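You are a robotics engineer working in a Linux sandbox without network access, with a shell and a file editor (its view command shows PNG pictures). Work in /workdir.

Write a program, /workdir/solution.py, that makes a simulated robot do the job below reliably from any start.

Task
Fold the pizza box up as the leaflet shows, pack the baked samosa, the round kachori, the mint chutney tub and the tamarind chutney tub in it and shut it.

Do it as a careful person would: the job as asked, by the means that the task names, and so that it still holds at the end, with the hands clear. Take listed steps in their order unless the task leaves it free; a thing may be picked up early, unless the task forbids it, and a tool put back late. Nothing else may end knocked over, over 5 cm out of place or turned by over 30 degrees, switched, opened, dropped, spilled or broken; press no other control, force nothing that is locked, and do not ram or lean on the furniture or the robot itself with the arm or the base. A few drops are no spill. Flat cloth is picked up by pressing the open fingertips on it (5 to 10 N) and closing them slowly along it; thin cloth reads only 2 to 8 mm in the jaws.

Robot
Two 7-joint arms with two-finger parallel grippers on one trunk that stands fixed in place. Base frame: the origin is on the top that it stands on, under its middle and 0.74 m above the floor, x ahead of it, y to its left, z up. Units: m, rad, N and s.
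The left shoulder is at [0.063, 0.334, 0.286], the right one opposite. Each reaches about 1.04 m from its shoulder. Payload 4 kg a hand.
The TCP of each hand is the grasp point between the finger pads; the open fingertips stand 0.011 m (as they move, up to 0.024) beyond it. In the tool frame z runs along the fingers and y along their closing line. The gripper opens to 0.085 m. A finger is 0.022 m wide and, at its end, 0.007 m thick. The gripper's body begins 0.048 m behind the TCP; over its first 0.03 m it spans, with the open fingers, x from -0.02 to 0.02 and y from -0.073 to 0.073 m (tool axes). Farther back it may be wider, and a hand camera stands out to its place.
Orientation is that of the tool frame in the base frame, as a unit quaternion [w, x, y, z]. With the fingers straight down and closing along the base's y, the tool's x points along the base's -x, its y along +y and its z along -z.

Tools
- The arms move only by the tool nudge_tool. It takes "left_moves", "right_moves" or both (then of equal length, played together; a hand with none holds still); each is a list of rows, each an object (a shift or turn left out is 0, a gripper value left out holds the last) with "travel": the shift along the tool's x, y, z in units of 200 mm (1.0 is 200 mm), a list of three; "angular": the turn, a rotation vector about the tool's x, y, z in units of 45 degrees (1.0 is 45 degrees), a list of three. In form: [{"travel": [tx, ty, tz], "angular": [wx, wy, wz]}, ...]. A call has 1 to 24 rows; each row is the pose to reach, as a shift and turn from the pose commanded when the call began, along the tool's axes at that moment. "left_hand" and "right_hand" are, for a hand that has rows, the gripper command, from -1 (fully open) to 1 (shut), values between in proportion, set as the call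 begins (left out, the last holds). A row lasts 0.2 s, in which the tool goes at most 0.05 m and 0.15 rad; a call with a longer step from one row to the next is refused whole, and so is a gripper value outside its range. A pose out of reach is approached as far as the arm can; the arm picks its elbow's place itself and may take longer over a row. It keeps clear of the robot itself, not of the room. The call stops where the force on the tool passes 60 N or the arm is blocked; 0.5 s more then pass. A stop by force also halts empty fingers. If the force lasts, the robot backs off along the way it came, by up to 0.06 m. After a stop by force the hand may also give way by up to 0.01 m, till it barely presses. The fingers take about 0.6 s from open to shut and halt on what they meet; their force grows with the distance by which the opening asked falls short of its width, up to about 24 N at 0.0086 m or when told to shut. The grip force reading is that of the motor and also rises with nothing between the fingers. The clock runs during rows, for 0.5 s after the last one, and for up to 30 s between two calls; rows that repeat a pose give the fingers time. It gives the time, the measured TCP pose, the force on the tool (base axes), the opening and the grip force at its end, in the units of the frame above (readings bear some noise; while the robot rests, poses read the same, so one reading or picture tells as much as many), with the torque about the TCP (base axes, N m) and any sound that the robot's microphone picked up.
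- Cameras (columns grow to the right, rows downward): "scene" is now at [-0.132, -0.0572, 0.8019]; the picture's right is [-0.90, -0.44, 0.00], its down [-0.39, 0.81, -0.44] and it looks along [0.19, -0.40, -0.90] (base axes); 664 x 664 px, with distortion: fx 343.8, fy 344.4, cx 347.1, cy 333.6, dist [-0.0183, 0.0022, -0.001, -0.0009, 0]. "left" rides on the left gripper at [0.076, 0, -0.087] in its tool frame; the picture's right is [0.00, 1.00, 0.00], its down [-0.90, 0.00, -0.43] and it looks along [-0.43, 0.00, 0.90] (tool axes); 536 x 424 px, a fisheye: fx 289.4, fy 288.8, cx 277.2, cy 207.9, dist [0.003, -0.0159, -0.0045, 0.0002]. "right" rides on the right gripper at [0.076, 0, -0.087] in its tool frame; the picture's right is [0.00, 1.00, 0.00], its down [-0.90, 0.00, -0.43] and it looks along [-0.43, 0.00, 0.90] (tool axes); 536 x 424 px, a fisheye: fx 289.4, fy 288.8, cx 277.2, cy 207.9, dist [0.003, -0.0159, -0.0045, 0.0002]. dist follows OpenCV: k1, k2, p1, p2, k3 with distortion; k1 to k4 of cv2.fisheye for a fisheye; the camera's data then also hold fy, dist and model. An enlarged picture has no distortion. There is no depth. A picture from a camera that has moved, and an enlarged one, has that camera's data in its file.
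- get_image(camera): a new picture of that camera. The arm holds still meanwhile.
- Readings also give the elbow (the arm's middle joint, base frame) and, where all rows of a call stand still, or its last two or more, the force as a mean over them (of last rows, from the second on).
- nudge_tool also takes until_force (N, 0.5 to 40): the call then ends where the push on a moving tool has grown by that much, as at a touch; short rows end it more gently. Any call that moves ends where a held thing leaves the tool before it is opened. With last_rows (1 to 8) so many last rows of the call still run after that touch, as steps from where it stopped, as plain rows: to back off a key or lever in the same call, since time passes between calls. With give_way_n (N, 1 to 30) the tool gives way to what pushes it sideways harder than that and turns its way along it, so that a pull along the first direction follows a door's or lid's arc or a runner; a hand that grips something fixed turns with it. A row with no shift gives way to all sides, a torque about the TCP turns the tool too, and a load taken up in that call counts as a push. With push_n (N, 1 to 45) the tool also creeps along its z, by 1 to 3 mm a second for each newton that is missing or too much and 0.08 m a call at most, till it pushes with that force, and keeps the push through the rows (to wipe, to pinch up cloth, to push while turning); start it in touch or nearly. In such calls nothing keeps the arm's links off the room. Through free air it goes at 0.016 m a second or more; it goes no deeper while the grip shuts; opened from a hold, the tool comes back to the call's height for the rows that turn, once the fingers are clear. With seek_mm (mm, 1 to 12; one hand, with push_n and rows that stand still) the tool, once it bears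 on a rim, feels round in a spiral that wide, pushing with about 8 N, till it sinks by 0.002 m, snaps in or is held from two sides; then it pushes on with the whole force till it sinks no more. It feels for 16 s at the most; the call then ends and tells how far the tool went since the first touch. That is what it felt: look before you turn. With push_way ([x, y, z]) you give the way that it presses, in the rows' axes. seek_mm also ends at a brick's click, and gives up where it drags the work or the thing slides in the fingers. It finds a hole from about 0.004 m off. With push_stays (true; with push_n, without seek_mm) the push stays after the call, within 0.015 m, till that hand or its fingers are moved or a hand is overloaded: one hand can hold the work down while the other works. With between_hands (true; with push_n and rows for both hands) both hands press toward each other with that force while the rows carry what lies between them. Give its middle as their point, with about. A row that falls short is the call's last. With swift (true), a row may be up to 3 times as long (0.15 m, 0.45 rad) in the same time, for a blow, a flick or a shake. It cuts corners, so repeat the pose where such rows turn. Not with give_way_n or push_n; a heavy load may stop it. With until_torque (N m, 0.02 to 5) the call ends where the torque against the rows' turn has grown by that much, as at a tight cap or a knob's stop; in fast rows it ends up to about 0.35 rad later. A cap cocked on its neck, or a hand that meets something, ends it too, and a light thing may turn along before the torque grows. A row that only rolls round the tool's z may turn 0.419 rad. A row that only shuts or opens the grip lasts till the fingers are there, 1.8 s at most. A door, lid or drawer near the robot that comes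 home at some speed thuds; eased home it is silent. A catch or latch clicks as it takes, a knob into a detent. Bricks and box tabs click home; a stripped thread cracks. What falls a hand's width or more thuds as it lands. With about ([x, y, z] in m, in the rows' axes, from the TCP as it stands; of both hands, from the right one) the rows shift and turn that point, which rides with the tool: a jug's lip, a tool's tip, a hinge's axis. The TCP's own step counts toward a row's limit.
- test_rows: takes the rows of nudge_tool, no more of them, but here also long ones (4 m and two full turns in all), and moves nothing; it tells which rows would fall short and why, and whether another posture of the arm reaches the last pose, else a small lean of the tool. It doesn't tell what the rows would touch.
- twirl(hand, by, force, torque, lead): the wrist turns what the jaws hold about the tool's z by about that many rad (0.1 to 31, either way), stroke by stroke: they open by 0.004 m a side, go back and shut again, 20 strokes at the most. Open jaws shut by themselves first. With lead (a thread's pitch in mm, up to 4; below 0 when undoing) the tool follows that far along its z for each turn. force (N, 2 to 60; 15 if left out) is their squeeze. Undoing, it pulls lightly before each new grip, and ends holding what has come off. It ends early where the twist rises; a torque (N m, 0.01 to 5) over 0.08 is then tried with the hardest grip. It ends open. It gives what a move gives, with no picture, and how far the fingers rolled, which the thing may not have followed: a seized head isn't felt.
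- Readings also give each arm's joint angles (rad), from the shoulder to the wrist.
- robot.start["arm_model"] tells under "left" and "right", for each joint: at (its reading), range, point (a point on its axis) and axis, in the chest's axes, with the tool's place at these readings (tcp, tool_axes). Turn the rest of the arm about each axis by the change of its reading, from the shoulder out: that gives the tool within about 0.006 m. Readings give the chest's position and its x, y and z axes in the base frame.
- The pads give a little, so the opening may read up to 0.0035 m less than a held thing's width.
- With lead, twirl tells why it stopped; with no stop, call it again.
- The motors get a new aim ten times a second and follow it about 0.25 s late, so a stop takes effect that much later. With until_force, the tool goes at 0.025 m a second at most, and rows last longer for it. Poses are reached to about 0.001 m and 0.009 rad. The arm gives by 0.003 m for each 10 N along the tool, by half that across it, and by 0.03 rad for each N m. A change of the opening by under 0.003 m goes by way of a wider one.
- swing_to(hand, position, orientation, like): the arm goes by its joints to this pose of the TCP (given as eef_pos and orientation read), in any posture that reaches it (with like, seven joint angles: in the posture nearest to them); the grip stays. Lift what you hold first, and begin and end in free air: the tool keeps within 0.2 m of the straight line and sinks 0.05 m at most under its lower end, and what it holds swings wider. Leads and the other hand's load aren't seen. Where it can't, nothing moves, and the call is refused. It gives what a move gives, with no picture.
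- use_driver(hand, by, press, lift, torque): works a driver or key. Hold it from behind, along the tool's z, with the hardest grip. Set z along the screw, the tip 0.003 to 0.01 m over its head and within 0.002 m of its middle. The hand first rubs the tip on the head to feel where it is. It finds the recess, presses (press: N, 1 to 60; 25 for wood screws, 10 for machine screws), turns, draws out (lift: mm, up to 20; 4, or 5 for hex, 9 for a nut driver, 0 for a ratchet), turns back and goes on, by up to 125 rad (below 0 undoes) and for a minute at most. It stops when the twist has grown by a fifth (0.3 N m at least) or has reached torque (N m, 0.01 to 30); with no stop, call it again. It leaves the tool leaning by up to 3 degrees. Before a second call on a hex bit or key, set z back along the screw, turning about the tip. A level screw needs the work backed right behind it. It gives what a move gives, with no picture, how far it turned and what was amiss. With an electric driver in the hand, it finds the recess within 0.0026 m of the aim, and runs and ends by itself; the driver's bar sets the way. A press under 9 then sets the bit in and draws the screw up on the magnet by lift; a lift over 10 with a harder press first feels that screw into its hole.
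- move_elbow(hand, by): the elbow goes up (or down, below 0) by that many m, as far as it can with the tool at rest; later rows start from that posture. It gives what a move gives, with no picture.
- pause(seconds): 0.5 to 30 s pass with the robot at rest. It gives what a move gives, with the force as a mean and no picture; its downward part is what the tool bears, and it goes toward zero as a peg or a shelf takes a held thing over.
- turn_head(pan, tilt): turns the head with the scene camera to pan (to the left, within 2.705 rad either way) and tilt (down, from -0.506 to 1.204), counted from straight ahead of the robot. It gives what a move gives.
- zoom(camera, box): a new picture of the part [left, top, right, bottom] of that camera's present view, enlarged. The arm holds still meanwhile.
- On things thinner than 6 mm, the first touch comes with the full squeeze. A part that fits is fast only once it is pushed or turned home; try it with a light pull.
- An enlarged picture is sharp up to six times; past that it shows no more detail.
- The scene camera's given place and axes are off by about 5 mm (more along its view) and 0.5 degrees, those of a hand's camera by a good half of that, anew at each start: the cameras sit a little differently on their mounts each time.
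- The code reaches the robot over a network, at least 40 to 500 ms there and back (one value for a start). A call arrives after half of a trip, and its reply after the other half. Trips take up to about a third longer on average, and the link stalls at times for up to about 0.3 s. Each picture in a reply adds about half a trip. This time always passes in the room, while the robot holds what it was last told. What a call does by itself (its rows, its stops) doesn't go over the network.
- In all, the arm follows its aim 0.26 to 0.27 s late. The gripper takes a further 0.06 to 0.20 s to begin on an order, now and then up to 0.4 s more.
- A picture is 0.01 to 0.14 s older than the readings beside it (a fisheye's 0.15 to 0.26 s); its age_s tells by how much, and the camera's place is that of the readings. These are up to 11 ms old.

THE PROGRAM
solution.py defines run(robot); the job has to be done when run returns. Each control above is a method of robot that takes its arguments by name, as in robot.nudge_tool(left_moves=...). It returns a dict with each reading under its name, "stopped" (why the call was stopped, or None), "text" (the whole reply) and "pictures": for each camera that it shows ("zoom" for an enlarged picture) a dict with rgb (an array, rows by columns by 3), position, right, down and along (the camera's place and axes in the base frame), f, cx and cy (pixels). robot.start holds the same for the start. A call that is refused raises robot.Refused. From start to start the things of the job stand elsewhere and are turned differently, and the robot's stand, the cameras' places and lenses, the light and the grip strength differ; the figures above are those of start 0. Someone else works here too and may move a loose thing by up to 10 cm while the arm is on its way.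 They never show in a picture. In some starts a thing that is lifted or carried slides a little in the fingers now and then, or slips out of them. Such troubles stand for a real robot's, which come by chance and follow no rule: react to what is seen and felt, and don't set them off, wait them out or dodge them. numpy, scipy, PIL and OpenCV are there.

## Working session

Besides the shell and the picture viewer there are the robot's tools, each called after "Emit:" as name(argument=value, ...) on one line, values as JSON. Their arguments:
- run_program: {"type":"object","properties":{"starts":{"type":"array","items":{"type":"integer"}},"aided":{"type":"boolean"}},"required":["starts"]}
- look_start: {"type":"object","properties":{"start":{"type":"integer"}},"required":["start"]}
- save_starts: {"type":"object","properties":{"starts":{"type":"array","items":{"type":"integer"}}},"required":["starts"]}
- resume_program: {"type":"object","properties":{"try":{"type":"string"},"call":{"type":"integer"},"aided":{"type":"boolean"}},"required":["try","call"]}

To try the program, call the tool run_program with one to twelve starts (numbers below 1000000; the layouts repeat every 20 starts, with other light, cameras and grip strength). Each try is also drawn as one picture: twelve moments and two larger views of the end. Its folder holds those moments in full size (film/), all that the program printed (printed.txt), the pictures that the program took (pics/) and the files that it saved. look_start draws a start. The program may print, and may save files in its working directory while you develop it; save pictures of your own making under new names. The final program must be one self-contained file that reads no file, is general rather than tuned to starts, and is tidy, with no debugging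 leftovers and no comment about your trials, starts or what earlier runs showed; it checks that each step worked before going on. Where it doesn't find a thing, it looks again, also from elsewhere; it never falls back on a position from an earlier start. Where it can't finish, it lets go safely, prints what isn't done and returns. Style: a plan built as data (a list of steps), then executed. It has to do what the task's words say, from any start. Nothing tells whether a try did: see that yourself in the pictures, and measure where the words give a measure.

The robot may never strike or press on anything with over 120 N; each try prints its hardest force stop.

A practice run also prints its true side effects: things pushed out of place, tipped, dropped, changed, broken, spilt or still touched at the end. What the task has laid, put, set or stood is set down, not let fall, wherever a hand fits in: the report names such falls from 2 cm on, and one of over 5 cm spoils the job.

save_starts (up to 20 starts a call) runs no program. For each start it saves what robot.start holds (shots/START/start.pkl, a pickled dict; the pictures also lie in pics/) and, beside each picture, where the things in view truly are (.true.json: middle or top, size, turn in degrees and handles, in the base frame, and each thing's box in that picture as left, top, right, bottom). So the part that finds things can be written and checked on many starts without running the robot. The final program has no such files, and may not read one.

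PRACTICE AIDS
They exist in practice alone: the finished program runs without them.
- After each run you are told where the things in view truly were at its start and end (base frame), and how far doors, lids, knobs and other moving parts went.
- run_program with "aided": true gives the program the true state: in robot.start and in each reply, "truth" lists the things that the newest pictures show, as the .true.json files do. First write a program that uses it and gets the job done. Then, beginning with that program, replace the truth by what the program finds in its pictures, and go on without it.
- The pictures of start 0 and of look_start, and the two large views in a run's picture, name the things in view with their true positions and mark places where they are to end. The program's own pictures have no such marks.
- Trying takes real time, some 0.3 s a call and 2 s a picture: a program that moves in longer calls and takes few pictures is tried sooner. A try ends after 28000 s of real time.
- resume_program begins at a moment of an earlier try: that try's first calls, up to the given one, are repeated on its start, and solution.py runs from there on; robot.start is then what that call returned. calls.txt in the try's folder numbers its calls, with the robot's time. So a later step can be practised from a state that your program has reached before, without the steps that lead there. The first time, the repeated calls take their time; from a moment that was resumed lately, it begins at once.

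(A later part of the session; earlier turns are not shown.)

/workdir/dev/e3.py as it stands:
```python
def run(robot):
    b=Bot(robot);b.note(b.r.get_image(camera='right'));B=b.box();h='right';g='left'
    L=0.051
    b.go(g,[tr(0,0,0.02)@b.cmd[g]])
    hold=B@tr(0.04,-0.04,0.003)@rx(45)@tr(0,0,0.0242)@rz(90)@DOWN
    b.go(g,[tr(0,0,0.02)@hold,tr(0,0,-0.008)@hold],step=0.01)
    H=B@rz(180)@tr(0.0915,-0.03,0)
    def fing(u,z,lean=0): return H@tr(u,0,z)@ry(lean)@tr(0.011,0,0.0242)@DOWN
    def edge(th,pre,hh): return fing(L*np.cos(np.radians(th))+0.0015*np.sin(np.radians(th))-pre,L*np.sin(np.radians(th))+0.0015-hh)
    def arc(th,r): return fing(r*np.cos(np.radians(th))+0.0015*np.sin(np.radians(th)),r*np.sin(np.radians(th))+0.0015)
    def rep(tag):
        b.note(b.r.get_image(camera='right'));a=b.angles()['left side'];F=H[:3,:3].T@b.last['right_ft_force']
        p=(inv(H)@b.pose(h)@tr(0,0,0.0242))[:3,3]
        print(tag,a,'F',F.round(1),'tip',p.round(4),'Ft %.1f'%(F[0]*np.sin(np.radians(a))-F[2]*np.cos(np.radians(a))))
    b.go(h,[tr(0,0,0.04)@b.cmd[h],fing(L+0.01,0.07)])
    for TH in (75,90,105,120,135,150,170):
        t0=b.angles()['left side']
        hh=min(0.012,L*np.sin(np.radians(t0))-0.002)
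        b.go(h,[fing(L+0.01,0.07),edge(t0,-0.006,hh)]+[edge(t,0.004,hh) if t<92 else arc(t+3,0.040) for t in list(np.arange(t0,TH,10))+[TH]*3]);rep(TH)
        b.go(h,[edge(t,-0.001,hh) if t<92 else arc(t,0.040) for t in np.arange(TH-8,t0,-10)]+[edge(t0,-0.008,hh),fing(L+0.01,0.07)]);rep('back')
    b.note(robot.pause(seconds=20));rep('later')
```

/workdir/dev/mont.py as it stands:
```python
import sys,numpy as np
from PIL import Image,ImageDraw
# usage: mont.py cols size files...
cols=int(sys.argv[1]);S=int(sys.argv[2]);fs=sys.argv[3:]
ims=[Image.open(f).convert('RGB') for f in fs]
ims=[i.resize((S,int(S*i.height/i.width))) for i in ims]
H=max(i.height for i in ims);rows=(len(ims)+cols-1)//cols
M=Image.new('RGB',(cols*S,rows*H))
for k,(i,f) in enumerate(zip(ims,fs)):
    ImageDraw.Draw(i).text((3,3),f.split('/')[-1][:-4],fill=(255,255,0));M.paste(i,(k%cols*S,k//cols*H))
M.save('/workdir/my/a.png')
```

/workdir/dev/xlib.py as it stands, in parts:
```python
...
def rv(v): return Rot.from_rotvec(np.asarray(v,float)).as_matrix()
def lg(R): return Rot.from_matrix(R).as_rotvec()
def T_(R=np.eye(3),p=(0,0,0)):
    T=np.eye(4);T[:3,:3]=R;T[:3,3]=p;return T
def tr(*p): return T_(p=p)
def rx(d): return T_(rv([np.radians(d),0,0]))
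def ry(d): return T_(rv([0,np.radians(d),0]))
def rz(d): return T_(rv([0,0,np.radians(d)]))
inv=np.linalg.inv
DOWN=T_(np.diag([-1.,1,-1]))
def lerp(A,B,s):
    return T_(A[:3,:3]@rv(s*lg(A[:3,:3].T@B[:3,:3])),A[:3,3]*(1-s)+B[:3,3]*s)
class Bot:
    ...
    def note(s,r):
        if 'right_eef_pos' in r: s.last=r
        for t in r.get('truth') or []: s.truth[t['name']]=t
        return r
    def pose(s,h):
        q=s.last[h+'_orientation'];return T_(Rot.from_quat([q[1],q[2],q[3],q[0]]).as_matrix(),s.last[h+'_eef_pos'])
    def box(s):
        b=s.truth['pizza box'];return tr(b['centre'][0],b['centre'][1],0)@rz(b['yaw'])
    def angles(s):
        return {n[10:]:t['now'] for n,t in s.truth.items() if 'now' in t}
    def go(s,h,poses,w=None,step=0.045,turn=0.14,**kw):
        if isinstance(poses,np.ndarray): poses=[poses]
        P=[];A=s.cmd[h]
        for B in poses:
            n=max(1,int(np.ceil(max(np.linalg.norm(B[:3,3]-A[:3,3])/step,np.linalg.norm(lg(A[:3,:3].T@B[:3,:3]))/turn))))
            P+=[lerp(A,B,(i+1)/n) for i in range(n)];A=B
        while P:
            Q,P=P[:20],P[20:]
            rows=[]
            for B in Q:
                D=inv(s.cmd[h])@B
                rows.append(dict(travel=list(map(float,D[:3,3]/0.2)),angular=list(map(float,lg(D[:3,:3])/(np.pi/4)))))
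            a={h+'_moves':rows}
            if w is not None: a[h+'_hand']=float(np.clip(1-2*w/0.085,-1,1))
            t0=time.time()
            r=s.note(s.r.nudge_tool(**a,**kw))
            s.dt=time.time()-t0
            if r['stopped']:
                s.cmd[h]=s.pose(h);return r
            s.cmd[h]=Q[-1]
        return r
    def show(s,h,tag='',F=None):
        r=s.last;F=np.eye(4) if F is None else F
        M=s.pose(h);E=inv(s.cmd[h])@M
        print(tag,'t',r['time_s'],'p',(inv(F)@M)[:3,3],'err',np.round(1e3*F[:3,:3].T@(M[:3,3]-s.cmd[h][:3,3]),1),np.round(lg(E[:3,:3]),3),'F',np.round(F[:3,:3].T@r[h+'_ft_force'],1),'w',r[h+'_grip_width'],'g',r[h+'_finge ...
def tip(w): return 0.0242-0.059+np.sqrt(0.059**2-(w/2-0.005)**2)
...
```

Emit:
resume_program(try="011_start7", call=17, aided=true)

```text
start 7: the program ran to its end; ended at 104 s after 35 calls; force stops 1, the hardest at 64 N; side effects: home box is still touched; picture: runs/012_start7/film.png
truly, at the start (base frame, m): pizza box middle [0.18, -0.152, 0.002], turned 169.0 degrees; baked samosa middle [0.145, 0.118, 0.013], turned -156.0 degrees; pizza box inside top [0.18, -0.154, 0.003], turned 169.0 degrees; round kachori middle [0.352, 0.093, 0.014], turned 93.0 degrees; mint chutney tub middle [0.13, 0.218, 0.016], turned 18.0 degrees; tamarind chutney tub middle [0.322, 0.194, 0.016], turned 107.0 degrees; pizza box left front ear middle [0.319, -0.055, 0.002], turned to -0.0 degrees (shut 90.0, open 0.0); pizza box left side middle [0.295, -0.175, 0.002], turned to 0.0 degrees (shut 90.0, open 0.0); rose kulfi cone middle [0.19, 0.34, 0.056], turned 90.0 degrees; pizza box front wall middle [0.204, -0.032, 0.002], turned to -0.0 degrees (shut 90.0, open 0.0); pizza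 box wall top middle [0.209, -0.004, 0.002], turned to -0.0 degrees (shut 90.0, open 0.0); pizza box left back ear middle [0.271, -0.294, 0.002], turned to 0.0 degrees (shut 90.0, open 0.0); pizza box inner wall middle [0.215, 0.024, 0.002], turned to 0.0 degrees (shut 90.0, open 0.0); mango kulfi cone middle [0.19, 0.405, 0.056], turned 90.0 degrees; pink cone lid middle [0.295, 0.425, 0.01], turned 90.0 degrees; chocolate kulfi cone middle [0.19, 0.47, 0.056], turned 90.0 degrees
truly, at the end (base frame, m): pizza box middle [0.158, -0.151, 0.002], turned 167.0 degrees; baked samosa middle [0.145, 0.118, 0.013], turned -156.0 degrees; pizza box inside top [0.158, -0.152, 0.003], turned 167.0 degrees; round kachori middle [0.352, 0.093, 0.014], turned 93.0 degrees; mint chutney tub middle [0.13, 0.218, 0.016], turned 18.0 degrees; tamarind chutney tub middle [0.322, 0.194, 0.016], turned 107.0 degrees; pizza box front wall middle [0.186, -0.032, 0.002], turned to 0.0 degrees (shut 90.0, open 0.0); pizza box wall top middle [0.193, -0.004, 0.002], turned to -0.0 degrees (shut 90.0, open 0.0); pizza box right side middle [0.044, -0.124, 0.002], turned to 0.3 degrees (shut 90.0, open 0.0); pizza box right front ear middle [0.072, -0.005, 0.002], turned to 0.1 degrees (shut 90.0, open 0.0); pizza box left side middle [0.269, -0.177, 0.014], turned to 29.9 degrees (shut 90.0, open 0.0); pizza box inner wall middle [0.199, 0.024, 0.002], turned to -0.0 degrees (shut 90.0, open 0.0); pizza box left front ear middle [0.297, -0.057, 0.014], turned to -0.0 degrees (shut 90.0, open 0.0); pizza box left back ear middle [0.241, -0.295, 0.014], turned to 0.1 degrees (shut 90.0, open 0.0); pizza box back wall middle [0.131, -0.27, 0.002], turned to 0.0 degrees (shut 90.0, open 0.0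); pizza box right back ear middle [0.017, -0.243, 0.002], turned to 0.1 degrees (shut 90.0, open 0.0)
truly, parts that move: pizza box left front ear turns from 90 (shut) to 0 (open) degrees: -0 at the start, -0 to -0 on the way, -0 at the end; pizza box left side turns from 90 (shut) to 0 (open) degrees: 0 at the start, 0 to 62.5 on the way, 29.9 at the end; pizza box front wall turns from 90 (shut) to 0 (open) degrees: -0 at the start, -0 to -0 on the way, 0 at the end; pizza box wall top turns from 90 (shut) to 0 (open) degrees: -0 at the start, -0 to -0 on the way, -0 at the end; pizza box left back ear turns from 90 (shut) to 0 (open) degrees: 0 at the start, 0 to 0.1 on the way, 0.1 at the end; pizza box inner wall turns from 90 (shut) to 0 (open) degrees: 0 at the start, 0 to 0 on the way, -0 at the end; pizza box right side turns from 90 (shut) to 0 (open) degrees: 0 at the start, 0 to 0.3 on the way, 0.3 at the end; pizza box right front ear turns from 90 (shut) to 0 (open) degrees: -0 at the start, -0 to 0.1 on the way, 0.1 at the end
75 29.9 F [ 0.3  0.7 -0.3] tip [0.0207 0.0004 0.0384] Ft 0.4
back 29.9 F [ 0.2  0.6 -0.3] tip [ 0.0723 -0.0001  0.07  ] Ft 0.4
90 29.9 F [ 0.7 -0.3  0.5] tip [ 0.0079 -0.0006  0.0398] Ft -0.1
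back 29.9 F [ 0.3  0.6 -1. ] tip [0.0723 0.0006 0.0684] Ft 1.0
105 29.9 F [-0.4  0.6 -0.4] tip [0.0006 0.0007 0.0383] Ft 0.1
back 29.9 F [ 0.2  0.5 -0.7] tip [0.0739 0.     0.07  ] Ft 0.7
120 29.9 F [-0.9  0.7 -0.4] tip [-0.0082  0.0006  0.034 ] Ft -0.1
back 29.9 F [-0.3  0.3 -0.7] tip [0.0726 0.0013 0.0688] Ft 0.5
135 29.9 F [ 0.4 -0.9 -0.1] tip [-0.0182 -0.0003  0.0286] Ft 0.3
back 29.9 F [ 0.3 -0.5 -0.1] tip [ 0.0725 -0.0012  0.0715] Ft 0.2
150 29.9 F [ 0.3  0.2 -0.7] tip [-0.0234  0.001   0.02  ] Ft 0.7
back 29.9 F [ 0.3 -0.3  0.7] tip [0.0727 0.0008 0.0689] Ft -0.5
170 29.9 F [ 0.4 -0.2  0.6] tip [-0.0234  0.0006  0.0202] Ft -0.3
back 29.9 F [-0.1 -1.3 -0.5] tip [0.0792 0.0021 0.0828] Ft 0.4
later 29.9 F [-1.1  0.2 -0.7] tip [0.0789 0.0022 0.0824] Ft 0.1
```

```bash
cd /workdir; sed -n 15,26p runs/012_start7/calls.txt; python3 - <<'E'
s=open('dev/e3.py').read()
s=s.replace("    b.go(g,[tr(0,0,0.02)@b.cmd[g]])\n","    b.go(h,[tr(0,0,0.06)@b.cmd[h]]);b.go(g,[tr(0,0,0.02)@b.cmd[g]]);b.note(b.r.get_image(camera='right'));B=b.box()\n")
s=s.replace("        t0=b.angles()['left side']\n","        t0=b.angles()['left side'];H=b.box()@rz(180)@tr(0.0915,-0.03,0)\n")
open('dev/e3.py','w').write(s)
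E
cat dev/xlib.py dev/e3.py > solution.py
```

```text
15 23.5 s nudge_tool
16 23.6 s get_image
17 25.2 s nudge_tool
18 25.3 s get_image
19 26.2 s nudge_tool
20 28.3 s nudge_tool
21 31.6 s nudge_tool
22 34.6 s nudge_tool
23 34.8 s get_image
24 37.1 s nudge_tool
25 37.2 s get_image
26 40.6 s nudge_tool
```

Emit:
resume_program(try="012_start7", call=27, aided=true)

```text
start 7: the program ran to its end; ended at 117 s after 37 calls; force stops 1, the hardest at 64 N; side effects: none; picture: runs/013_start7/film.png
truly, at the start (base frame, m): pizza box middle [0.18, -0.152, 0.002], turned 169.0 degrees; baked samosa middle [0.145, 0.118, 0.013], turned -156.0 degrees; pizza box inside top [0.18, -0.154, 0.003], turned 169.0 degrees; round kachori middle [0.352, 0.093, 0.014], turned 93.0 degrees; mint chutney tub middle [0.13, 0.218, 0.016], turned 18.0 degrees; tamarind chutney tub middle [0.322, 0.194, 0.016], turned 107.0 degrees; pizza box left front ear middle [0.319, -0.055, 0.002], turned to -0.0 degrees (shut 90.0, open 0.0); pizza box left side middle [0.295, -0.175, 0.002], turned to 0.0 degrees (shut 90.0, open 0.0); rose kulfi cone middle [0.19, 0.34, 0.056], turned 90.0 degrees; pizza box front wall middle [0.204, -0.032, 0.002], turned to -0.0 degrees (shut 90.0, open 0.0); pizza box wall top middle [0.209, -0.004, 0.002], turned to -0.0 degrees (shut 90.0, open 0.0); pizza box left back ear middle [0.271, -0.294, 0.002], turned to 0.0 degrees (shut 90.0, open 0.0); pizza box inner wall middle [0.215, 0.024, 0.002], turned to 0.0 degrees (shut 90.0, open 0.0); mango kulfi cone middle [0.19, 0.405, 0.056], turned 90.0 degrees; pink cone lid middle [0.295, 0.425, 0.01], turned 90.0 degrees; chocolate kulfi cone middle [0.19, 0.47, 0.056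], turned 90.0 degrees
truly, at the end (base frame, m): pizza box middle [0.121, -0.145, 0.002], turned 170.0 degrees; baked samosa middle [0.145, 0.118, 0.013], turned -156.0 degrees; pizza box inside top [0.121, -0.147, 0.003], turned 170.0 degrees; round kachori middle [0.352, 0.093, 0.014], turned 93.0 degrees; mint chutney tub middle [0.13, 0.218, 0.016], turned 18.0 degrees; tamarind chutney tub middle [0.322, 0.194, 0.016], turned 107.0 degrees; pizza box front wall middle [0.144, -0.025, 0.002], turned to 0.0 degrees (shut 90.0, open 0.0); pizza box wall top middle [0.149, 0.003, 0.002], turned to -0.0 degrees (shut 90.0, open 0.0); pizza box left front ear middle [0.255, -0.045, 0.014], turned to 0.0 degrees (shut 90.0, open 0.0); pizza box left side middle [0.233, -0.166, 0.014], turned to 29.7 degrees (shut 90.0, open 0.0); pizza box inner wall middle [0.154, 0.031, 0.002], turned to -0.0 degrees (shut 90.0, open 0.0); pizza box right front ear middle [0.029, -0.004, 0.002], turned to 0.1 degrees (shut 90.0, open 0.0); pizza box right side middle [0.006, -0.124, 0.002], turned to 0.3 degrees (shut 90.0, open 0.0); pizza box left back ear middle [0.211, -0.286, 0.014], turned to 0.1 degrees (shut 90.0, open 0.0); pizza box back wall middle [0.099, -0.266, 0.002], turned to -0.0 degrees (shut 90.0, open 0.0); pizza box right back ear middle [-0.016, -0.244, 0.002], turned to 0.1 degrees (shut 90.0, open 0.0)
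truly, parts that move: pizza box left front ear turns from 90 (shut) to 0 (open) degrees: -0 at the start, -0 to -0 on the way, 0 at the end; pizza box left side turns from 90 (shut) to 0 (open) degrees: 0 at the start, 0 to 29.9 on the way, 29.7 at the end; pizza box front wall turns from 90 (shut) to 0 (open) degrees: -0 at the start, -0 to -0 on the way, 0 at the end; pizza box wall top turns from 90 (shut) to 0 (open) degrees: -0 at the start, -0 to -0 on the way, -0 at the end; pizza box left back ear turns from 90 (shut) to 0 (open) degrees: 0 at the start, 0 to 0.1 on the way, 0.1 at the end; pizza box inner wall turns from 90 (shut) to 0 (open) degrees: 0 at the start, 0 to 0 on the way, -0 at the end; pizza box right side turns from 90 (shut) to 0 (open) degrees: 0.1 at the start, 0.1 to 0.3 on the way, 0.3 at the end; pizza box right front ear turns from 90 (shut) to 0 (open) degrees: 0 at the start, 0 to 0.1 on the way, 0.1 at the end
75 29.8 F [-0.6  0.4  0.8] tip [0.0226 0.0004 0.0406] Ft -1.0
back 29.8 F [ 0.1  0.4 -0.3] tip [0.0748 0.0009 0.072 ] Ft 0.3
90 29.8 F [-0.7  0.4 -1.6] tip [0.0094 0.0006 0.0423] Ft 1.0
back 29.8 F [-0.3 -1.   0. ] tip [0.0739 0.0022 0.072 ] Ft -0.2
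105 29.7 F [-0.   0.1  0.4] tip [0.0087 0.0015 0.0425] Ft -0.4
back 29.7 F [0.9 0.3 0. ] tip [0.0797 0.0009 0.0716] Ft 0.4
120 29.7 F [-0.5  0.1 -0.3] tip [0.0182 0.0018 0.0432] Ft -0.0
back 29.7 F [ 0.4 -0.   0.3] tip [0.0986 0.0009 0.0765] Ft -0.1
135 29.7 F [ 0.1 -0.3  0.2] tip [0.0149 0.0026 0.0406] Ft -0.1
back 29.7 F [-0.3 -0.4  0.2] tip [0.1026 0.0017 0.083 ] Ft -0.3
150 29.7 F [-0.5  0.4 -0.3] tip [0.0117 0.0034 0.0386] Ft 0.0
back 29.7 F [-0.8  0.3 -0.3] tip [0.1092 0.002  0.0872] Ft -0.1
170 29.7 F [0.6 0.  0.1] tip [0.0115 0.0048 0.033 ] Ft 0.2
back 29.7 F [ 0.1  0.  -1. ] tip [0.1128 0.0057 0.0962] Ft 0.9
later 29.7 F [ 0.2 -0.4  0.5] tip [0.1127 0.0058 0.0964] Ft -0.4
```

```bash
cd /workdir; python3 - <<'E'
s=open('dev/xlib.py').read()
s=s.replace("            if r['stopped']:\n","            if r['stopped'] and 'as was asked' not in r['stopped']: print('STOP',h,r['stopped'][:150])\n            ex=[l for l in r['text'].split('\\n') if 'short' in l or 'sound' in l or 'heard' in l]\n            if ex: print('NOTE',ex)\n            if r['stopped']:\n")
open('dev/xlib.py','w').write(s)
E
cat > dev/e3.py <<'E'
def run(robot):
    b=Bot(robot);B=b.box();h='right';g='left'
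    L=0.051
    hold=B@tr(0.03,-0.04,0.003)@rx(45)@tr(0,0,0.0242)@rz(90)@DOWN
    b.go(g,[tr(0,0,0.15)@hold,tr(0,0,0.02)@hold],w=0.0)
    b.go(g,[tr(0,0,-0.01)@hold],until_force=5,step=0.004)
    b.go(g,[tr(0,0,-0.015)@b.cmd[g]]*2)
    H=B@rz(180)@tr(0.0915,-0.03,0)
    def fing(u,z,lean=0): return H@tr(u,0,z)@ry(lean)@tr(0.0075,0,0.0242)@rz(90)@DOWN
    b.go(h,[fing(L+0.01,0.15),fing(L+0.008,0.01)],w=0.0)
    def edge(th,pre,hh): return fing(L*np.cos(np.radians(th))+0.0015*np.sin(np.radians(th))-pre,L*np.sin(np.radians(th))+0.0015-hh)
    def arc(th,r): return fing(r*np.cos(np.radians(th))+0.0015*np.sin(np.radians(th)),r*np.sin(np.radians(th))+0.0015)
    def rep(tag):
        b.note(b.r.get_image(camera='right'));a=b.angles()['left side'];F=H[:3,:3].T@b.last['right_ft_force']
        p=(inv(H)@b.pose(h)@tr(0,0,0.0242))[:3,3]
        print(tag,a,'F',F.round(1),'tip',p.round(4),'Ft %.1f'%(F[0]*np.sin(np.radians(a))-F[2]*np.cos(np.radians(a))),b.last['left_ft_force'])
    pre=0.010
    b.go(h,[fing(L+0.008,0.01),fing(L+0.008,-0.001)],step=0.01)
    b.go(h,[fing(L-pre,-0.0005)],step=0.006)
    b.go(h,[edge(t,pre,0.002) for t in (5,12,20,30,38,45,45,45)]);rep('45')
    b.go(h,[edge(t,0.004,0.003) for t in (35,25)]+[edge(20,-0.006,0.005)]*2);rep('back')
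    for TH in (60,75,90,105,120,135,150):
        t0=b.angles()['left side'];H=b.box()@rz(180)@tr(0.0915,-0.03,0)
        hh=0.005
        P=[edge(t,0.005,hh) if t<88 else arc(t+3,0.043) for t in list(np.arange(t0,TH,10))+[TH]*3]
        b.go(h,[edge(t0,-0.006,hh)]+P);rep(TH)
        b.go(h,[edge(t,-0.001,hh) if t<88 else arc(t,0.043) for t in np.arange(TH-8,t0,-10)]+[edge(t0,-0.008,hh)]*2);rep('back')
    b.note(robot.pause(seconds=10));rep('later')
E
cat dev/xlib.py dev/e3.py > solution.py
```

```text
(no output)
```

Emit:
run_program(starts=[7], aided=true)

```text
start 7: the program ran to its end; ended at 68 s after 40 calls; force stops 0; side effects: home box is still touched; picture: runs/014_start7/film.png
truly, at the start (base frame, m): pizza box middle [0.18, -0.152, 0.002], turned 169.0 degrees; baked samosa middle [0.145, 0.118, 0.013], turned -156.0 degrees; pizza box inside top [0.18, -0.154, 0.003], turned 169.0 degrees; round kachori middle [0.352, 0.093, 0.014], turned 93.0 degrees; mint chutney tub middle [0.13, 0.218, 0.016], turned 18.0 degrees; tamarind chutney tub middle [0.322, 0.194, 0.016], turned 107.0 degrees; pizza box left front ear middle [0.319, -0.055, 0.002], turned to -0.0 degrees (shut 90.0, open 0.0); pizza box left side middle [0.295, -0.175, 0.002], turned to 0.0 degrees (shut 90.0, open 0.0); rose kulfi cone middle [0.19, 0.34, 0.056], turned 90.0 degrees; pizza box front wall middle [0.204, -0.032, 0.002], turned to -0.0 degrees (shut 90.0, open 0.0); pizza box wall top middle [0.209, -0.004, 0.002], turned to -0.0 degrees (shut 90.0, open 0.0); pizza box left back ear middle [0.271, -0.294, 0.002], turned to 0.0 degrees (shut 90.0, open 0.0); pizza box inner wall middle [0.215, 0.024, 0.002], turned to 0.0 degrees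 (shut 90.0, open 0.0); mango kulfi cone middle [0.19, 0.405, 0.056], turned 90.0 degrees; pink cone lid middle [0.295, 0.425, 0.01], turned 90.0 degrees; chocolate kulfi cone middle [0.19, 0.47, 0.056], turned 90.0 degrees
truly, at the end (base frame, m): pizza box middle [0.178, -0.156, 0.002], turned 168.0 degrees; baked samosa middle [0.145, 0.118, 0.013], turned -156.0 degrees; pizza box inside top [0.177, -0.158, 0.003], turned 168.0 degrees; round kachori middle [0.352, 0.093, 0.014], turned 93.0 degrees; mint chutney tub middle [0.13, 0.218, 0.016], turned 18.0 degrees; tamarind chutney tub middle [0.322, 0.194, 0.016], turned 107.0 degrees; pizza box left side middle [0.274, -0.177, 0.026], turned to 74.5 degrees (shut 90.0, open 0.0); pizza box front wall middle [0.204, -0.036, 0.002], turned to 0.0 degrees (shut 90.0, open 0.0); pizza box wall top middle [0.21, -0.008, 0.002], turned to -0.0 degrees (shut 90.0, open 0.0); pizza box right side middle [0.063, -0.131, 0.002], turned to 0.1 degrees (shut 90.0, open 0.0); pizza box left back ear middle [0.248, -0.296, 0.026], turned to -0.9 degrees (shut 90.0, open 0.0); pizza box right front ear middle [0.09, -0.011, 0.002], turned to 0.0 degrees (shut 90.0, open 0.0); pizza box inner wall middle [0.216, 0.02, 0.002], turned to -0.0 degrees (shut 90.0, open 0.0); pizza box left front ear middle [0.3, -0.057, 0.026], turned to -0.9 degrees (shut 90.0, open 0.0); pizza box back wall middle [0.152, -0.275, 0.002], turned to 0.1 degrees (shut 90.0, open 0.0); pizza box right back ear middle [0.037, -0.25, 0.002], turned to 0.1 degrees (shut 90.0, open 0.0)
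truly, parts that move: pizza box left front ear turns from 90 (shut) to 0 (open) degrees: -0 at the start, -4.2 to -0 on the way, -0.9 at the end; pizza box left side turns from 90 (shut) to 0 (open) degrees: 0 at the start, 0 to 136.8 on the way, 74.5 at the end; pizza box front wall turns from 90 (shut) to 0 (open) degrees: -0 at the start, -0 to -0 on the way, 0 at the end; pizza box wall top turns from 90 (shut) to 0 (open) degrees: -0 at the start, -0 to -0 on the way, -0 at the end; pizza box left back ear turns from 90 (shut) to 0 (open) degrees: 0 at the start, -4.2 to 0 on the way, -0.9 at the end; pizza box inner wall turns from 90 (shut) to 0 (open) degrees: 0 at the start, 0 to 0 on the way, -0 at the end; pizza box right side turns from 90 (shut) to 0 (open) degrees: 0 at the start, 0 to 0.1 on the way, 0.1 at the end; pizza box right front ear turns from 90 (shut) to 0 (open) degrees: -0 at the start, -0 to -0 on the way, 0 at the end
45 8.1 F [-0.7  0.5 -0.3] tip [0.0352 0.0007 0.0354] Ft 0.2 [-2.0, 8.6, 33.4]
back 8.1 F [ 0.5 -0.  -0.8] tip [0.061  0.0022 0.0136] Ft 0.9 [-2.3, 7.9, 30.8]
60 60.4 F [ 5.1 -0.4  0.6] tip [0.031  0.0003 0.0411] Ft 4.1 [-3.0, 6.7, 32.0]
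back 21.6 F [-0.1 -0.3 -0.1] tip [ 0.0664 -0.0003  0.003 ] Ft 0.0 [-3.8, 6.9, 31.9]
75 76.8 F [ 5.6 -3.1  3.6] tip [ 0.0187 -0.0004  0.0462] Ft 4.6 [-2.8, 6.9, 31.7]
back 28.4 F [-0.5 -0.2 -0.3] tip [0.0638 0.0015 0.0152] Ft 0.0 [-2.3, 7.3, 31.7]
90 87.7 F [3.4 0.9 1.7] tip [0.0097 0.0006 0.0464] Ft 3.3 [-3.3, 6.8, 32.2]
back 43.7 F [ 0.4 -0.   0.7] tip [0.0621 0.0012 0.0191] Ft -0.2 [-3.1, 6.3, 31.1]
105 102.8 F [2.5 0.1 7.5] tip [-0.003   0.0008  0.0454] Ft 4.1 [-3.4, 5.8, 30.9]
back 50.0 F [0.1 0.9 0.4] tip [0.0534 0.0001 0.0314] Ft -0.2 [-3.0, 5.6, 31.0]
120 119.8 F [-0.9 -0.5  8.9] tip [-0.0154  0.0007  0.0402] Ft 3.6 [-2.7, 5.9, 31.2]
back 51.0 F [-0.9 -0.4 -0.1] tip [ 0.048  -0.0007  0.0344] Ft -0.7 [-3.2, 5.2, 31.3]
135 135.5 F [ 0.3 -2.9  7. ] tip [-0.0242  0.0007  0.0317] Ft 5.2 [-3.5, 6.2, 31.1]
back 70.7 F [-0.5  0.4 -0.1] tip [ 0.0485 -0.0003  0.0345] Ft -0.4 [-3.4, 5.5, 30.6]
NOTE ['right hand out of reach, approached as far as the arm can: row 10 (row 10: joint 4 at its end (1 is at the shoulder); short by 0.007 m and 0.0 rad)']
150 136.8 F [ 1.9 -1.5  7.7] tip [-0.0243  0.0006  0.0293] Ft 6.9 [-2.2, 5.4, 29.4]
back 74.5 F [-0.6  0.8  0.2] tip [0.0376 0.0001 0.0503] Ft -0.6 [-3.0, 5.3, 31.1]
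later 74.5 F [0.2 0.9 0.7] tip [0.0375 0.0002 0.0503] Ft 0.0 [-2.6, 5.0, 30.6]
```

```bash
cd /workdir
cat > dev/e5.py <<'E'
def run(robot):
    b=Bot(robot);log=[]
    def pk(p,az,tilt): return tr(*p)@rz(az)@ry(tilt)@DOWN
    S={'left':[((0.35,0.0,0.25),0,0),((0.3,-0.1,0.15),-60,-20),((0.3,-0.3,0.1),-90,-45),((0.36,-0.35,0.1),-90,-45),((0.2,-0.35,0.1),-90,-45),((0.25,-0.5,0.1),-90,-55),((0.3,-0.1,0.2),-90,-20),((0.45,0.1,0.25),0,0)],
       'right':[((0.45,-0.3,0.25),0,0),((0.35,-0.45,0.1),60,-10),((0.3,-0.45,0.08),90,-30),((0.17,-0.45,0.08),90,-40),((0.2,-0.45,0.08),150,-40),((0.3,-0.3,0.08),180,-30),((0.3,-0.1,0.1),90,0),((0.45,-0.3,0.25),0,0)]}
    for h in('right','left'):
        if h=='left': b.go('right',[pk((0.55,-0.65,0.3),0,0)])
        for p,az,t in S[h]:
            A=b.cmd[h];q0=b.last[h+'_joint angles'];Bp=pk(p,az,t)
            t0=b.last['time_s'];b.go(h,[Bp]);b.show(h)
            log.append((h,A,Bp,q0,b.last[h+'_joint angles'],b.last[h+'_elbow'],b.pose(h)))
    t0=time.time();r=b.note(robot.swing_to(hand='left',position=[0.4,0.0,0.2],orientation=[0,0.7071,0.7071,0],like=[0.7,0.5,0,1.5,0,1.2,0]));print(r['text'],time.time()-t0)
    pickle.dump((log,robot.start['arm_model']),open('log.pkl','wb'))
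E
cat dev/xlib.py dev/e5.py > solution.py
```

```text
(no output)
```

Emit:
run_program(starts=[0])

```text
start 0: the program ran to its end; ended at 50 s after 18 calls; force stops 0; side effects: none; picture: runs/015_start0/film.png
truly, at the start (base frame, m): pizza box middle [0.184, -0.682, 0.002], turned -174.0 degrees; baked samosa middle [0.186, -0.438, 0.013], turned 79.0 degrees; pizza box inside top [0.184, -0.684, 0.003], turned -174.0 degrees; round kachori middle [0.326, -0.357, 0.014], turned 140.0 degrees; mint chutney tub middle [0.261, -0.263, 0.016], turned -21.0 degrees; tamarind chutney tub middle [0.237, -0.346, 0.016], turned 64.0 degrees; pizza box left front ear middle [0.288, -0.549, 0.002], turned to -0.0 degrees (shut 90.0, open 0.0); pizza box left side middle [0.301, -0.671, 0.002], turned to 0.0 degrees (shut 90.0, open 0.0); pizza box left back ear middle [0.313, -0.792, 0.002], turned to 0.0 degrees (shut 90.0, open 0.0); pink cone lid middle [0.295, -0.075, 0.01], turned 90.0 degrees; brown cone lid middle [0.295, 0.015, 0.01], turned 90.0 degrees; pizza box front wall middle [0.172, -0.561, 0.002], turned to -0.0 degrees (shut 90.0, open 0.0); pizza box wall top middle [0.169, -0.532, 0.002], turned to -0.0 degrees (shut 90.0, open 0.0); pizza box inner wall middle [0.166, -0.504, 0.002], turned to 0.0 degrees (shut 90.0, open 0.0); chocolate kulfi cone middle [0.19, -0.03, 0.056], turned 90.0 degrees; mango kulfi cone middle [0.19, -0.095, 0.056], turned 90.0 degrees
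truly, at the end (base frame, m): pizza box middle [0.184, -0.682, 0.002], turned -174.0 degrees; baked samosa middle [0.186, -0.438, 0.013], turned 79.0 degrees; pizza box inside top [0.184, -0.684, 0.003], turned -174.0 degrees; round kachori middle [0.326, -0.357, 0.014], turned 140.0 degrees; mint chutney tub middle [0.261, -0.263, 0.016], turned -21.0 degrees; tamarind chutney tub middle [0.237, -0.346, 0.016], turned 64.0 degrees; brown cone lid middle [0.295, 0.015, 0.01], turned 90.0 degrees; pink cone lid middle [0.295, -0.075, 0.01], turned 90.0 degrees; chocolate kulfi cone middle [0.19, -0.03, 0.056], turned 90.0 degrees; pistachio kulfi cone middle [0.19, 0.035, 0.056], turned 90.0 degrees; mango kulfi cone middle [0.19, -0.095, 0.056], turned 90.0 degrees; jamun kulfi cone middle [0.19, 0.1, 0.056], turned 90.0 degrees; cone holder middle [0.19, -0.03, 0.026], turned 90.0 degrees; rose kulfi cone middle [0.19, -0.16, 0.056], turned 90.0 degrees; freezer stand middle [0.22, 0.276, 0.036], turned 90.0 degrees; pizza box left side middle [0.301, -0.671, 0.002], turned to 0.0 degrees (shut 90.0, open 0.0)
truly, parts that move: pizza box left front ear turns from 90 (shut) to 0 (open) degrees: -0 at the start, -0 to -0 on the way, -0 at the end; pizza box left side turns from 90 (shut) to 0 (open) degrees: 0 at the start, 0 to 0 on the way, 0 at the end; pizza box left back ear turns from 90 (shut) to 0 (open) degrees: 0 at the start, 0 to 0 on the way, 0 at the end; pizza box front wall turns from 90 (shut) to 0 (open) degrees: -0 at the start, -0 to -0 on the way, -0 at the end; pizza box wall top turns from 90 (shut) to 0 (open) degrees: -0 at the start, -0 to -0 on the way, -0 at the end; pizza box inner wall turns from 90 (shut) to 0 (open) degrees: 0 at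 the start, 0 to 0 on the way, 0 at the end; pizza box right front ear turns from 90 (shut) to 0 (open) degrees: -0 at the start, -0 to -0 on the way, -0 at the end; pizza box right side turns from 90 (shut) to 0 (open) degrees: 0 at the start, 0 to 0 on the way, 0 at the end
w 0.0853 g 0.1 
 t 4.2 p [ 0.35   -0.4496  0.0999] err [ 0.   0.4 -0.1] [-0.    -0.001 -0.002] F [-0.1 -0.3  0.4] w 0.0853 g 0.0 
 t 5.8 p [ 0.3004 -0.4513  0.08  ] err [ 0.4 -1.3  0. ] [ 0.002 -0.001  0.002] F [ 0.1  0.8 -0.1] w 0.0853 g 0.2 
 t 7.7 p [ 0.1703 -0.4498  0.0804] err [0.3 0.2 0.4] [-0.003  0.003  0.001] F [-0.2 -0.1 -0.7] w 0.0853 g 0.1 
 t 10.6 p [ 0.1989 -0.4504  0.081 ] err [-1.1 -0.4  1. ] [ 0.002 -0.    -0.003] F [-0.2 -0.1  0.2] w 0.0853 g 0.0 
 t 13.0 p [ 0.299  -0.3017  0.0797] err [-1.  -1.7 -0.3] [ 0.001  0.004 -0.002] F [-0.5 -0.4  0.4] w 0.0853 g 0.1 
 t 15.9 p [ 0.2995 -0.1003  0.1003] err [-0.5 -0.3  0.3] [-0.001 -0.001  0.003] F [0.5 0.2 0.6] w 0.0853 g 0.1 
 t 19.0 p [ 0.4513 -0.2995  0.2511] err [1.3 0.5 1.1] [-0.004  0.002 -0.   ] F [0.6 0.4 0.1] w 0.0853 g 0.1 
 t 24.0 p [0.3475 0.     0.2488] err [-2.5  0.  -1.2] [ 0.    -0.002  0.   ] F [-0.3 -0.2  0.1] w 0.0854 g 0.0 
 t 26.2 p [ 0.2998 -0.1002  0.1497] err [-0.2 -0.2 -0.3] [0.001 0.    0.003] F [ 0.2  1.1 -0.5] w 0.0854 g 0.0 
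 t 28.0 p [ 0.2991 -0.2999  0.1005] err [-0.9  0.1  0.5] [-0.003 -0.001  0.001] F [-0.1 -0.8 -0.6] w 0.0854 g 0.1 
 t 29.1 p [ 0.3603 -0.3512  0.0997] err [ 0.3 -1.2 -0.3] [-0.002 -0.    -0.002] F [-0.1 -0.2  0. ] w 0.0854 g 0.1 
 t 30.5 p [ 0.2018 -0.3493  0.1042] err [1.8 0.7 4.2] [-0.006 -0.003 -0.002] F [-0.8  1.4 -0.6] w 0.0854 g 0.0 
 t 32.0 p [ 0.2488 -0.4998  0.1018] err [-1.2  0.2  1.8] [ 0.003 -0.     0.002] F [-0.8 -0.3  0.1] w 0.0854 g 0.0 
 t 34.6 p [ 0.3013 -0.0989  0.199 ] err [ 1.3  1.1 -1. ] [-0.004 -0.005  0.001] F [-0.4  0.1  0.3] w 0.0854 g 0.1 
 t 37.7 p [0.4479 0.0997 0.2499] err [-2.1 -0.3 -0.1] [ 0.002  0.004 -0.002] F [ 0.2  0.3 -0.1] w 0.0854 g 0.0 
time_s: 50.0
left_eef_pos: [0.4, -0.0002, 0.2002]
left_orientation: [-0.001, 0.707, 0.707, -0.002]
left_ft_force: [0.7, -0.5, 0.2]
left_moment: [0.01, 0.02, 0.01]
left_grip_width: 0.0854
left_finger_force: 0.0
left_joint angles: [1.333, 0.609, 0.922, 1.597, -0.515, 1.197, -1.876]
left_elbow: [0.1216, 0.0945, 0.6302]
right_eef_pos: [0.5499, -0.6499, 0.3005]
right_orientation: [0.0, -0.001, 1.0, 0.001]
right_ft_force: [0.6, 0.1, -0.1]
right_moment: [-0.03, -0.02, -0.02]
right_grip_width: 0.0853
right_finger_force: 0.0
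right_joint angles: [-0.351, 0.73, 0.578, 0.876, -0.374, 1.621, -2.356]
right_elbow: [0.3212, -0.4317, 0.5974]
chest position: [-0.0, 0.0001, 0.2858]
chest axes: [[1.0, 0.0, 0.0], [0.0, 1.0, 0.0], [0.0, 0.0, 1.0]]
head pan, tilt: [-1.115, 1.115] 8.778438329696655
```

```bash
cd /workdir; cat > dev/kin0.py <<'E'
import pickle,numpy as np
exec(open('/workdir/dev/xlib.py').read())
log,AM=pickle.load(open('runs/015_start0/log.pkl','rb'))
def fk(m,q):
    T=np.eye(4);pts=[];ax=[]
    for i in range(7):
        a=np.array(m['axis'][i]);a/=np.linalg.norm(a);p=np.array(m['point'][i])+[0,0,0.2858]
        pts.append(T[:3,:3]@p+T[:3,3]);ax.append(T[:3,:3]@a)
        R=rv(a*(q[i]-m['at'][i]));T=T@T_(R,p-R@p)
    return T@T_(np.array(m['tool_axes']).T,np.array(m['tcp'])+[0,0,0.2858]),np.array(pts),np.array(ax)
def jac(m,q):
    T,P,A=fk(m,q);return T,np.vstack([np.cross(A,T[:3,3]-P).T,A.T])
def swivel(P):
    S,E,W=P[1],P[3],P[5];u=(W-S)/np.linalg.norm(W-S);up=np.array([0,0,1])-u*u[2];up/=np.linalg.norm(up);s=np.cross(u,up)
    return np.degrees(np.arctan2((E-S)@s,(E-S)@up))
if __name__=='__main__':
  for h in('left','right'):
    T,P,A=fk(AM[h],np.zeros(7));print(h);print(np.c_[P,A].round(4));print(T.round(3))
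  for h,A,B,q0,q1,el,M in log:
    m=AM[h];q=np.array(q0)
    for s in np.linspace(0,1,31)[1:]:
        G=lerp(A,B,s)
        for it in range(2):
            T,J=jac(m,q);e=np.r_[G[:3,3]-T[:3,3],lg(G[:3,:3]@T[:3,:3].T)];q=q+J.T@np.linalg.solve(J@J.T+1e-4*np.eye(6),e)
    T,P,_=fk(m,q1)
    print(h[0],np.round(q1,2),'sw0 %.0f pred %.0f real %.0f'%(swivel(fk(m,q0)[1]),swivel(fk(m,q)[1]),swivel(P)),'fkerr',((T-M)[:3,3]*1e3).round(1))
E
python3 dev/kin0.py
```

```text
left
[[ 0.06    0.33    0.1575  0.      0.     -1.    ]
 [ 0.06    0.3354  0.2858  0.      1.      0.    ]
 [ 0.0599  0.3417  0.4962 -0.0001 -0.      1.    ]
 [ 0.0599  0.3354  0.7066  0.      1.     -0.    ]
 [ 0.0599  0.329   0.9151 -0.0001 -0.      1.    ]
 [ 0.0599  0.3288  1.021   0.0001  1.      0.    ]
 [ 0.06    0.3287  1.1884 -0.0002  0.      1.    ]]
[[-1.    -0.    -0.     0.06 ]
 [ 0.    -1.     0.     0.329]
 [-0.     0.     1.     1.331]
 [ 0.     0.     0.     1.   ]]
right
[[ 0.06   -0.33    0.1575  0.      0.      1.    ]
 [ 0.06   -0.3354  0.2858  0.0001  1.      0.    ]
 [ 0.06   -0.3418  0.4963  0.     -0.     -1.    ]
 [ 0.06   -0.3354  0.7066  0.0001  1.     -0.0001]
 [ 0.0601 -0.329   0.915  -0.0001 -0.0001 -1.    ]
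 [ 0.0601 -0.3288  1.0209  0.      1.     -0.0001]
 [ 0.06   -0.3286  1.1884 -0.0001 -0.     -1.    ]]
[[-1.    -0.     0.     0.06 ]
 [ 0.    -1.     0.    -0.329]
 [ 0.     0.     1.     1.33 ]
 [ 0.     0.     0.     1.   ]]
r [ 0.53  0.28  0.59  1.77 -0.17  1.14 -3.03] sw0 -19 pred -10 real -11 fkerr [-0.3  0.4 -0.3]
r [-0.83  0.4  -0.33  2.23 -0.1   0.52 -1.48] sw0 -11 pred -7 real 8 fkerr [0.7 0.2 0.1]
r [-1.25  0.68 -0.54  2.11 -0.07  0.8  -0.77] sw0 8 pred 21 real 20 fkerr [-0.6  0.2  0. ]
r [-1.6   0.72 -0.5   2.21  0.04  0.92 -0.5 ] sw0 20 pred 19 real 19 fkerr [-0.3 -0.4  0.3]
r [-1.05  0.8  -0.62  2.07  0.4   1.16 -0.41] sw0 19 pred 26 real 26 fkerr [-0.1 -0.6  0.1]
r [-0.47  0.81 -0.81  2.01  0.45  1.11 -0.62] sw0 26 pred 32 real 33 fkerr [0.2 0.3 0. ]
r [ 0.68  0.4  -0.1   2.17  0.07  0.57 -2.4 ] sw0 33 pred 7 real 3 fkerr [-0.3 -0.2 -0.3]
r [ 0.47  0.27  0.51  1.76 -0.15  1.15 -3.06] sw0 3 pred -6 real -9 fkerr [ 0.8 -0.1  0.2]
l [ 0.67  0.37 -0.25  1.6   0.1   1.18  2.2 ] sw0 -10 pred -6 real -7 fkerr [-0.3  0.2 -0.6]
l [ 0.76  0.46 -0.41  1.96  0.46  0.45  2.7 ] sw0 -7 pred -12 real -11 fkerr [0.1 0.6 0.1]
l [ 0.76  0.86 -0.45  1.74  0.84 -0.12  2.9 ] sw0 -11 pred -21 real -20 fkerr [-0.1 -0.3  0. ]
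l [ 0.56  1.1  -0.84  1.44  1.09  0.23  2.91] sw0 -20 pred -39 real -43 fkerr [ 0.6  0.6 -0.6]
l [ 1.19  0.8  -0.13  1.73  0.74 -0.2   2.68] sw0 -43 pred -5 real -6 fkerr [-0.8  0.   0.3]
l [ 1.07  1.12 -0.39  1.2   0.98 -0.07  2.63] sw0 -6 pred -21 real -21 fkerr [0.6 0.2 0.5]
l [ 0.13  0.8  -1.37  1.83  0.92  0.91  2.92] sw0 -21 pred -39 real -51 fkerr [-0.6 -0.3  0.3]
l [-0.09  0.59 -1.03  1.54  0.52  1.31  2.14] sw0 -51 pred -34 real -34 fkerr [-0.   0.2 -0.1]
```

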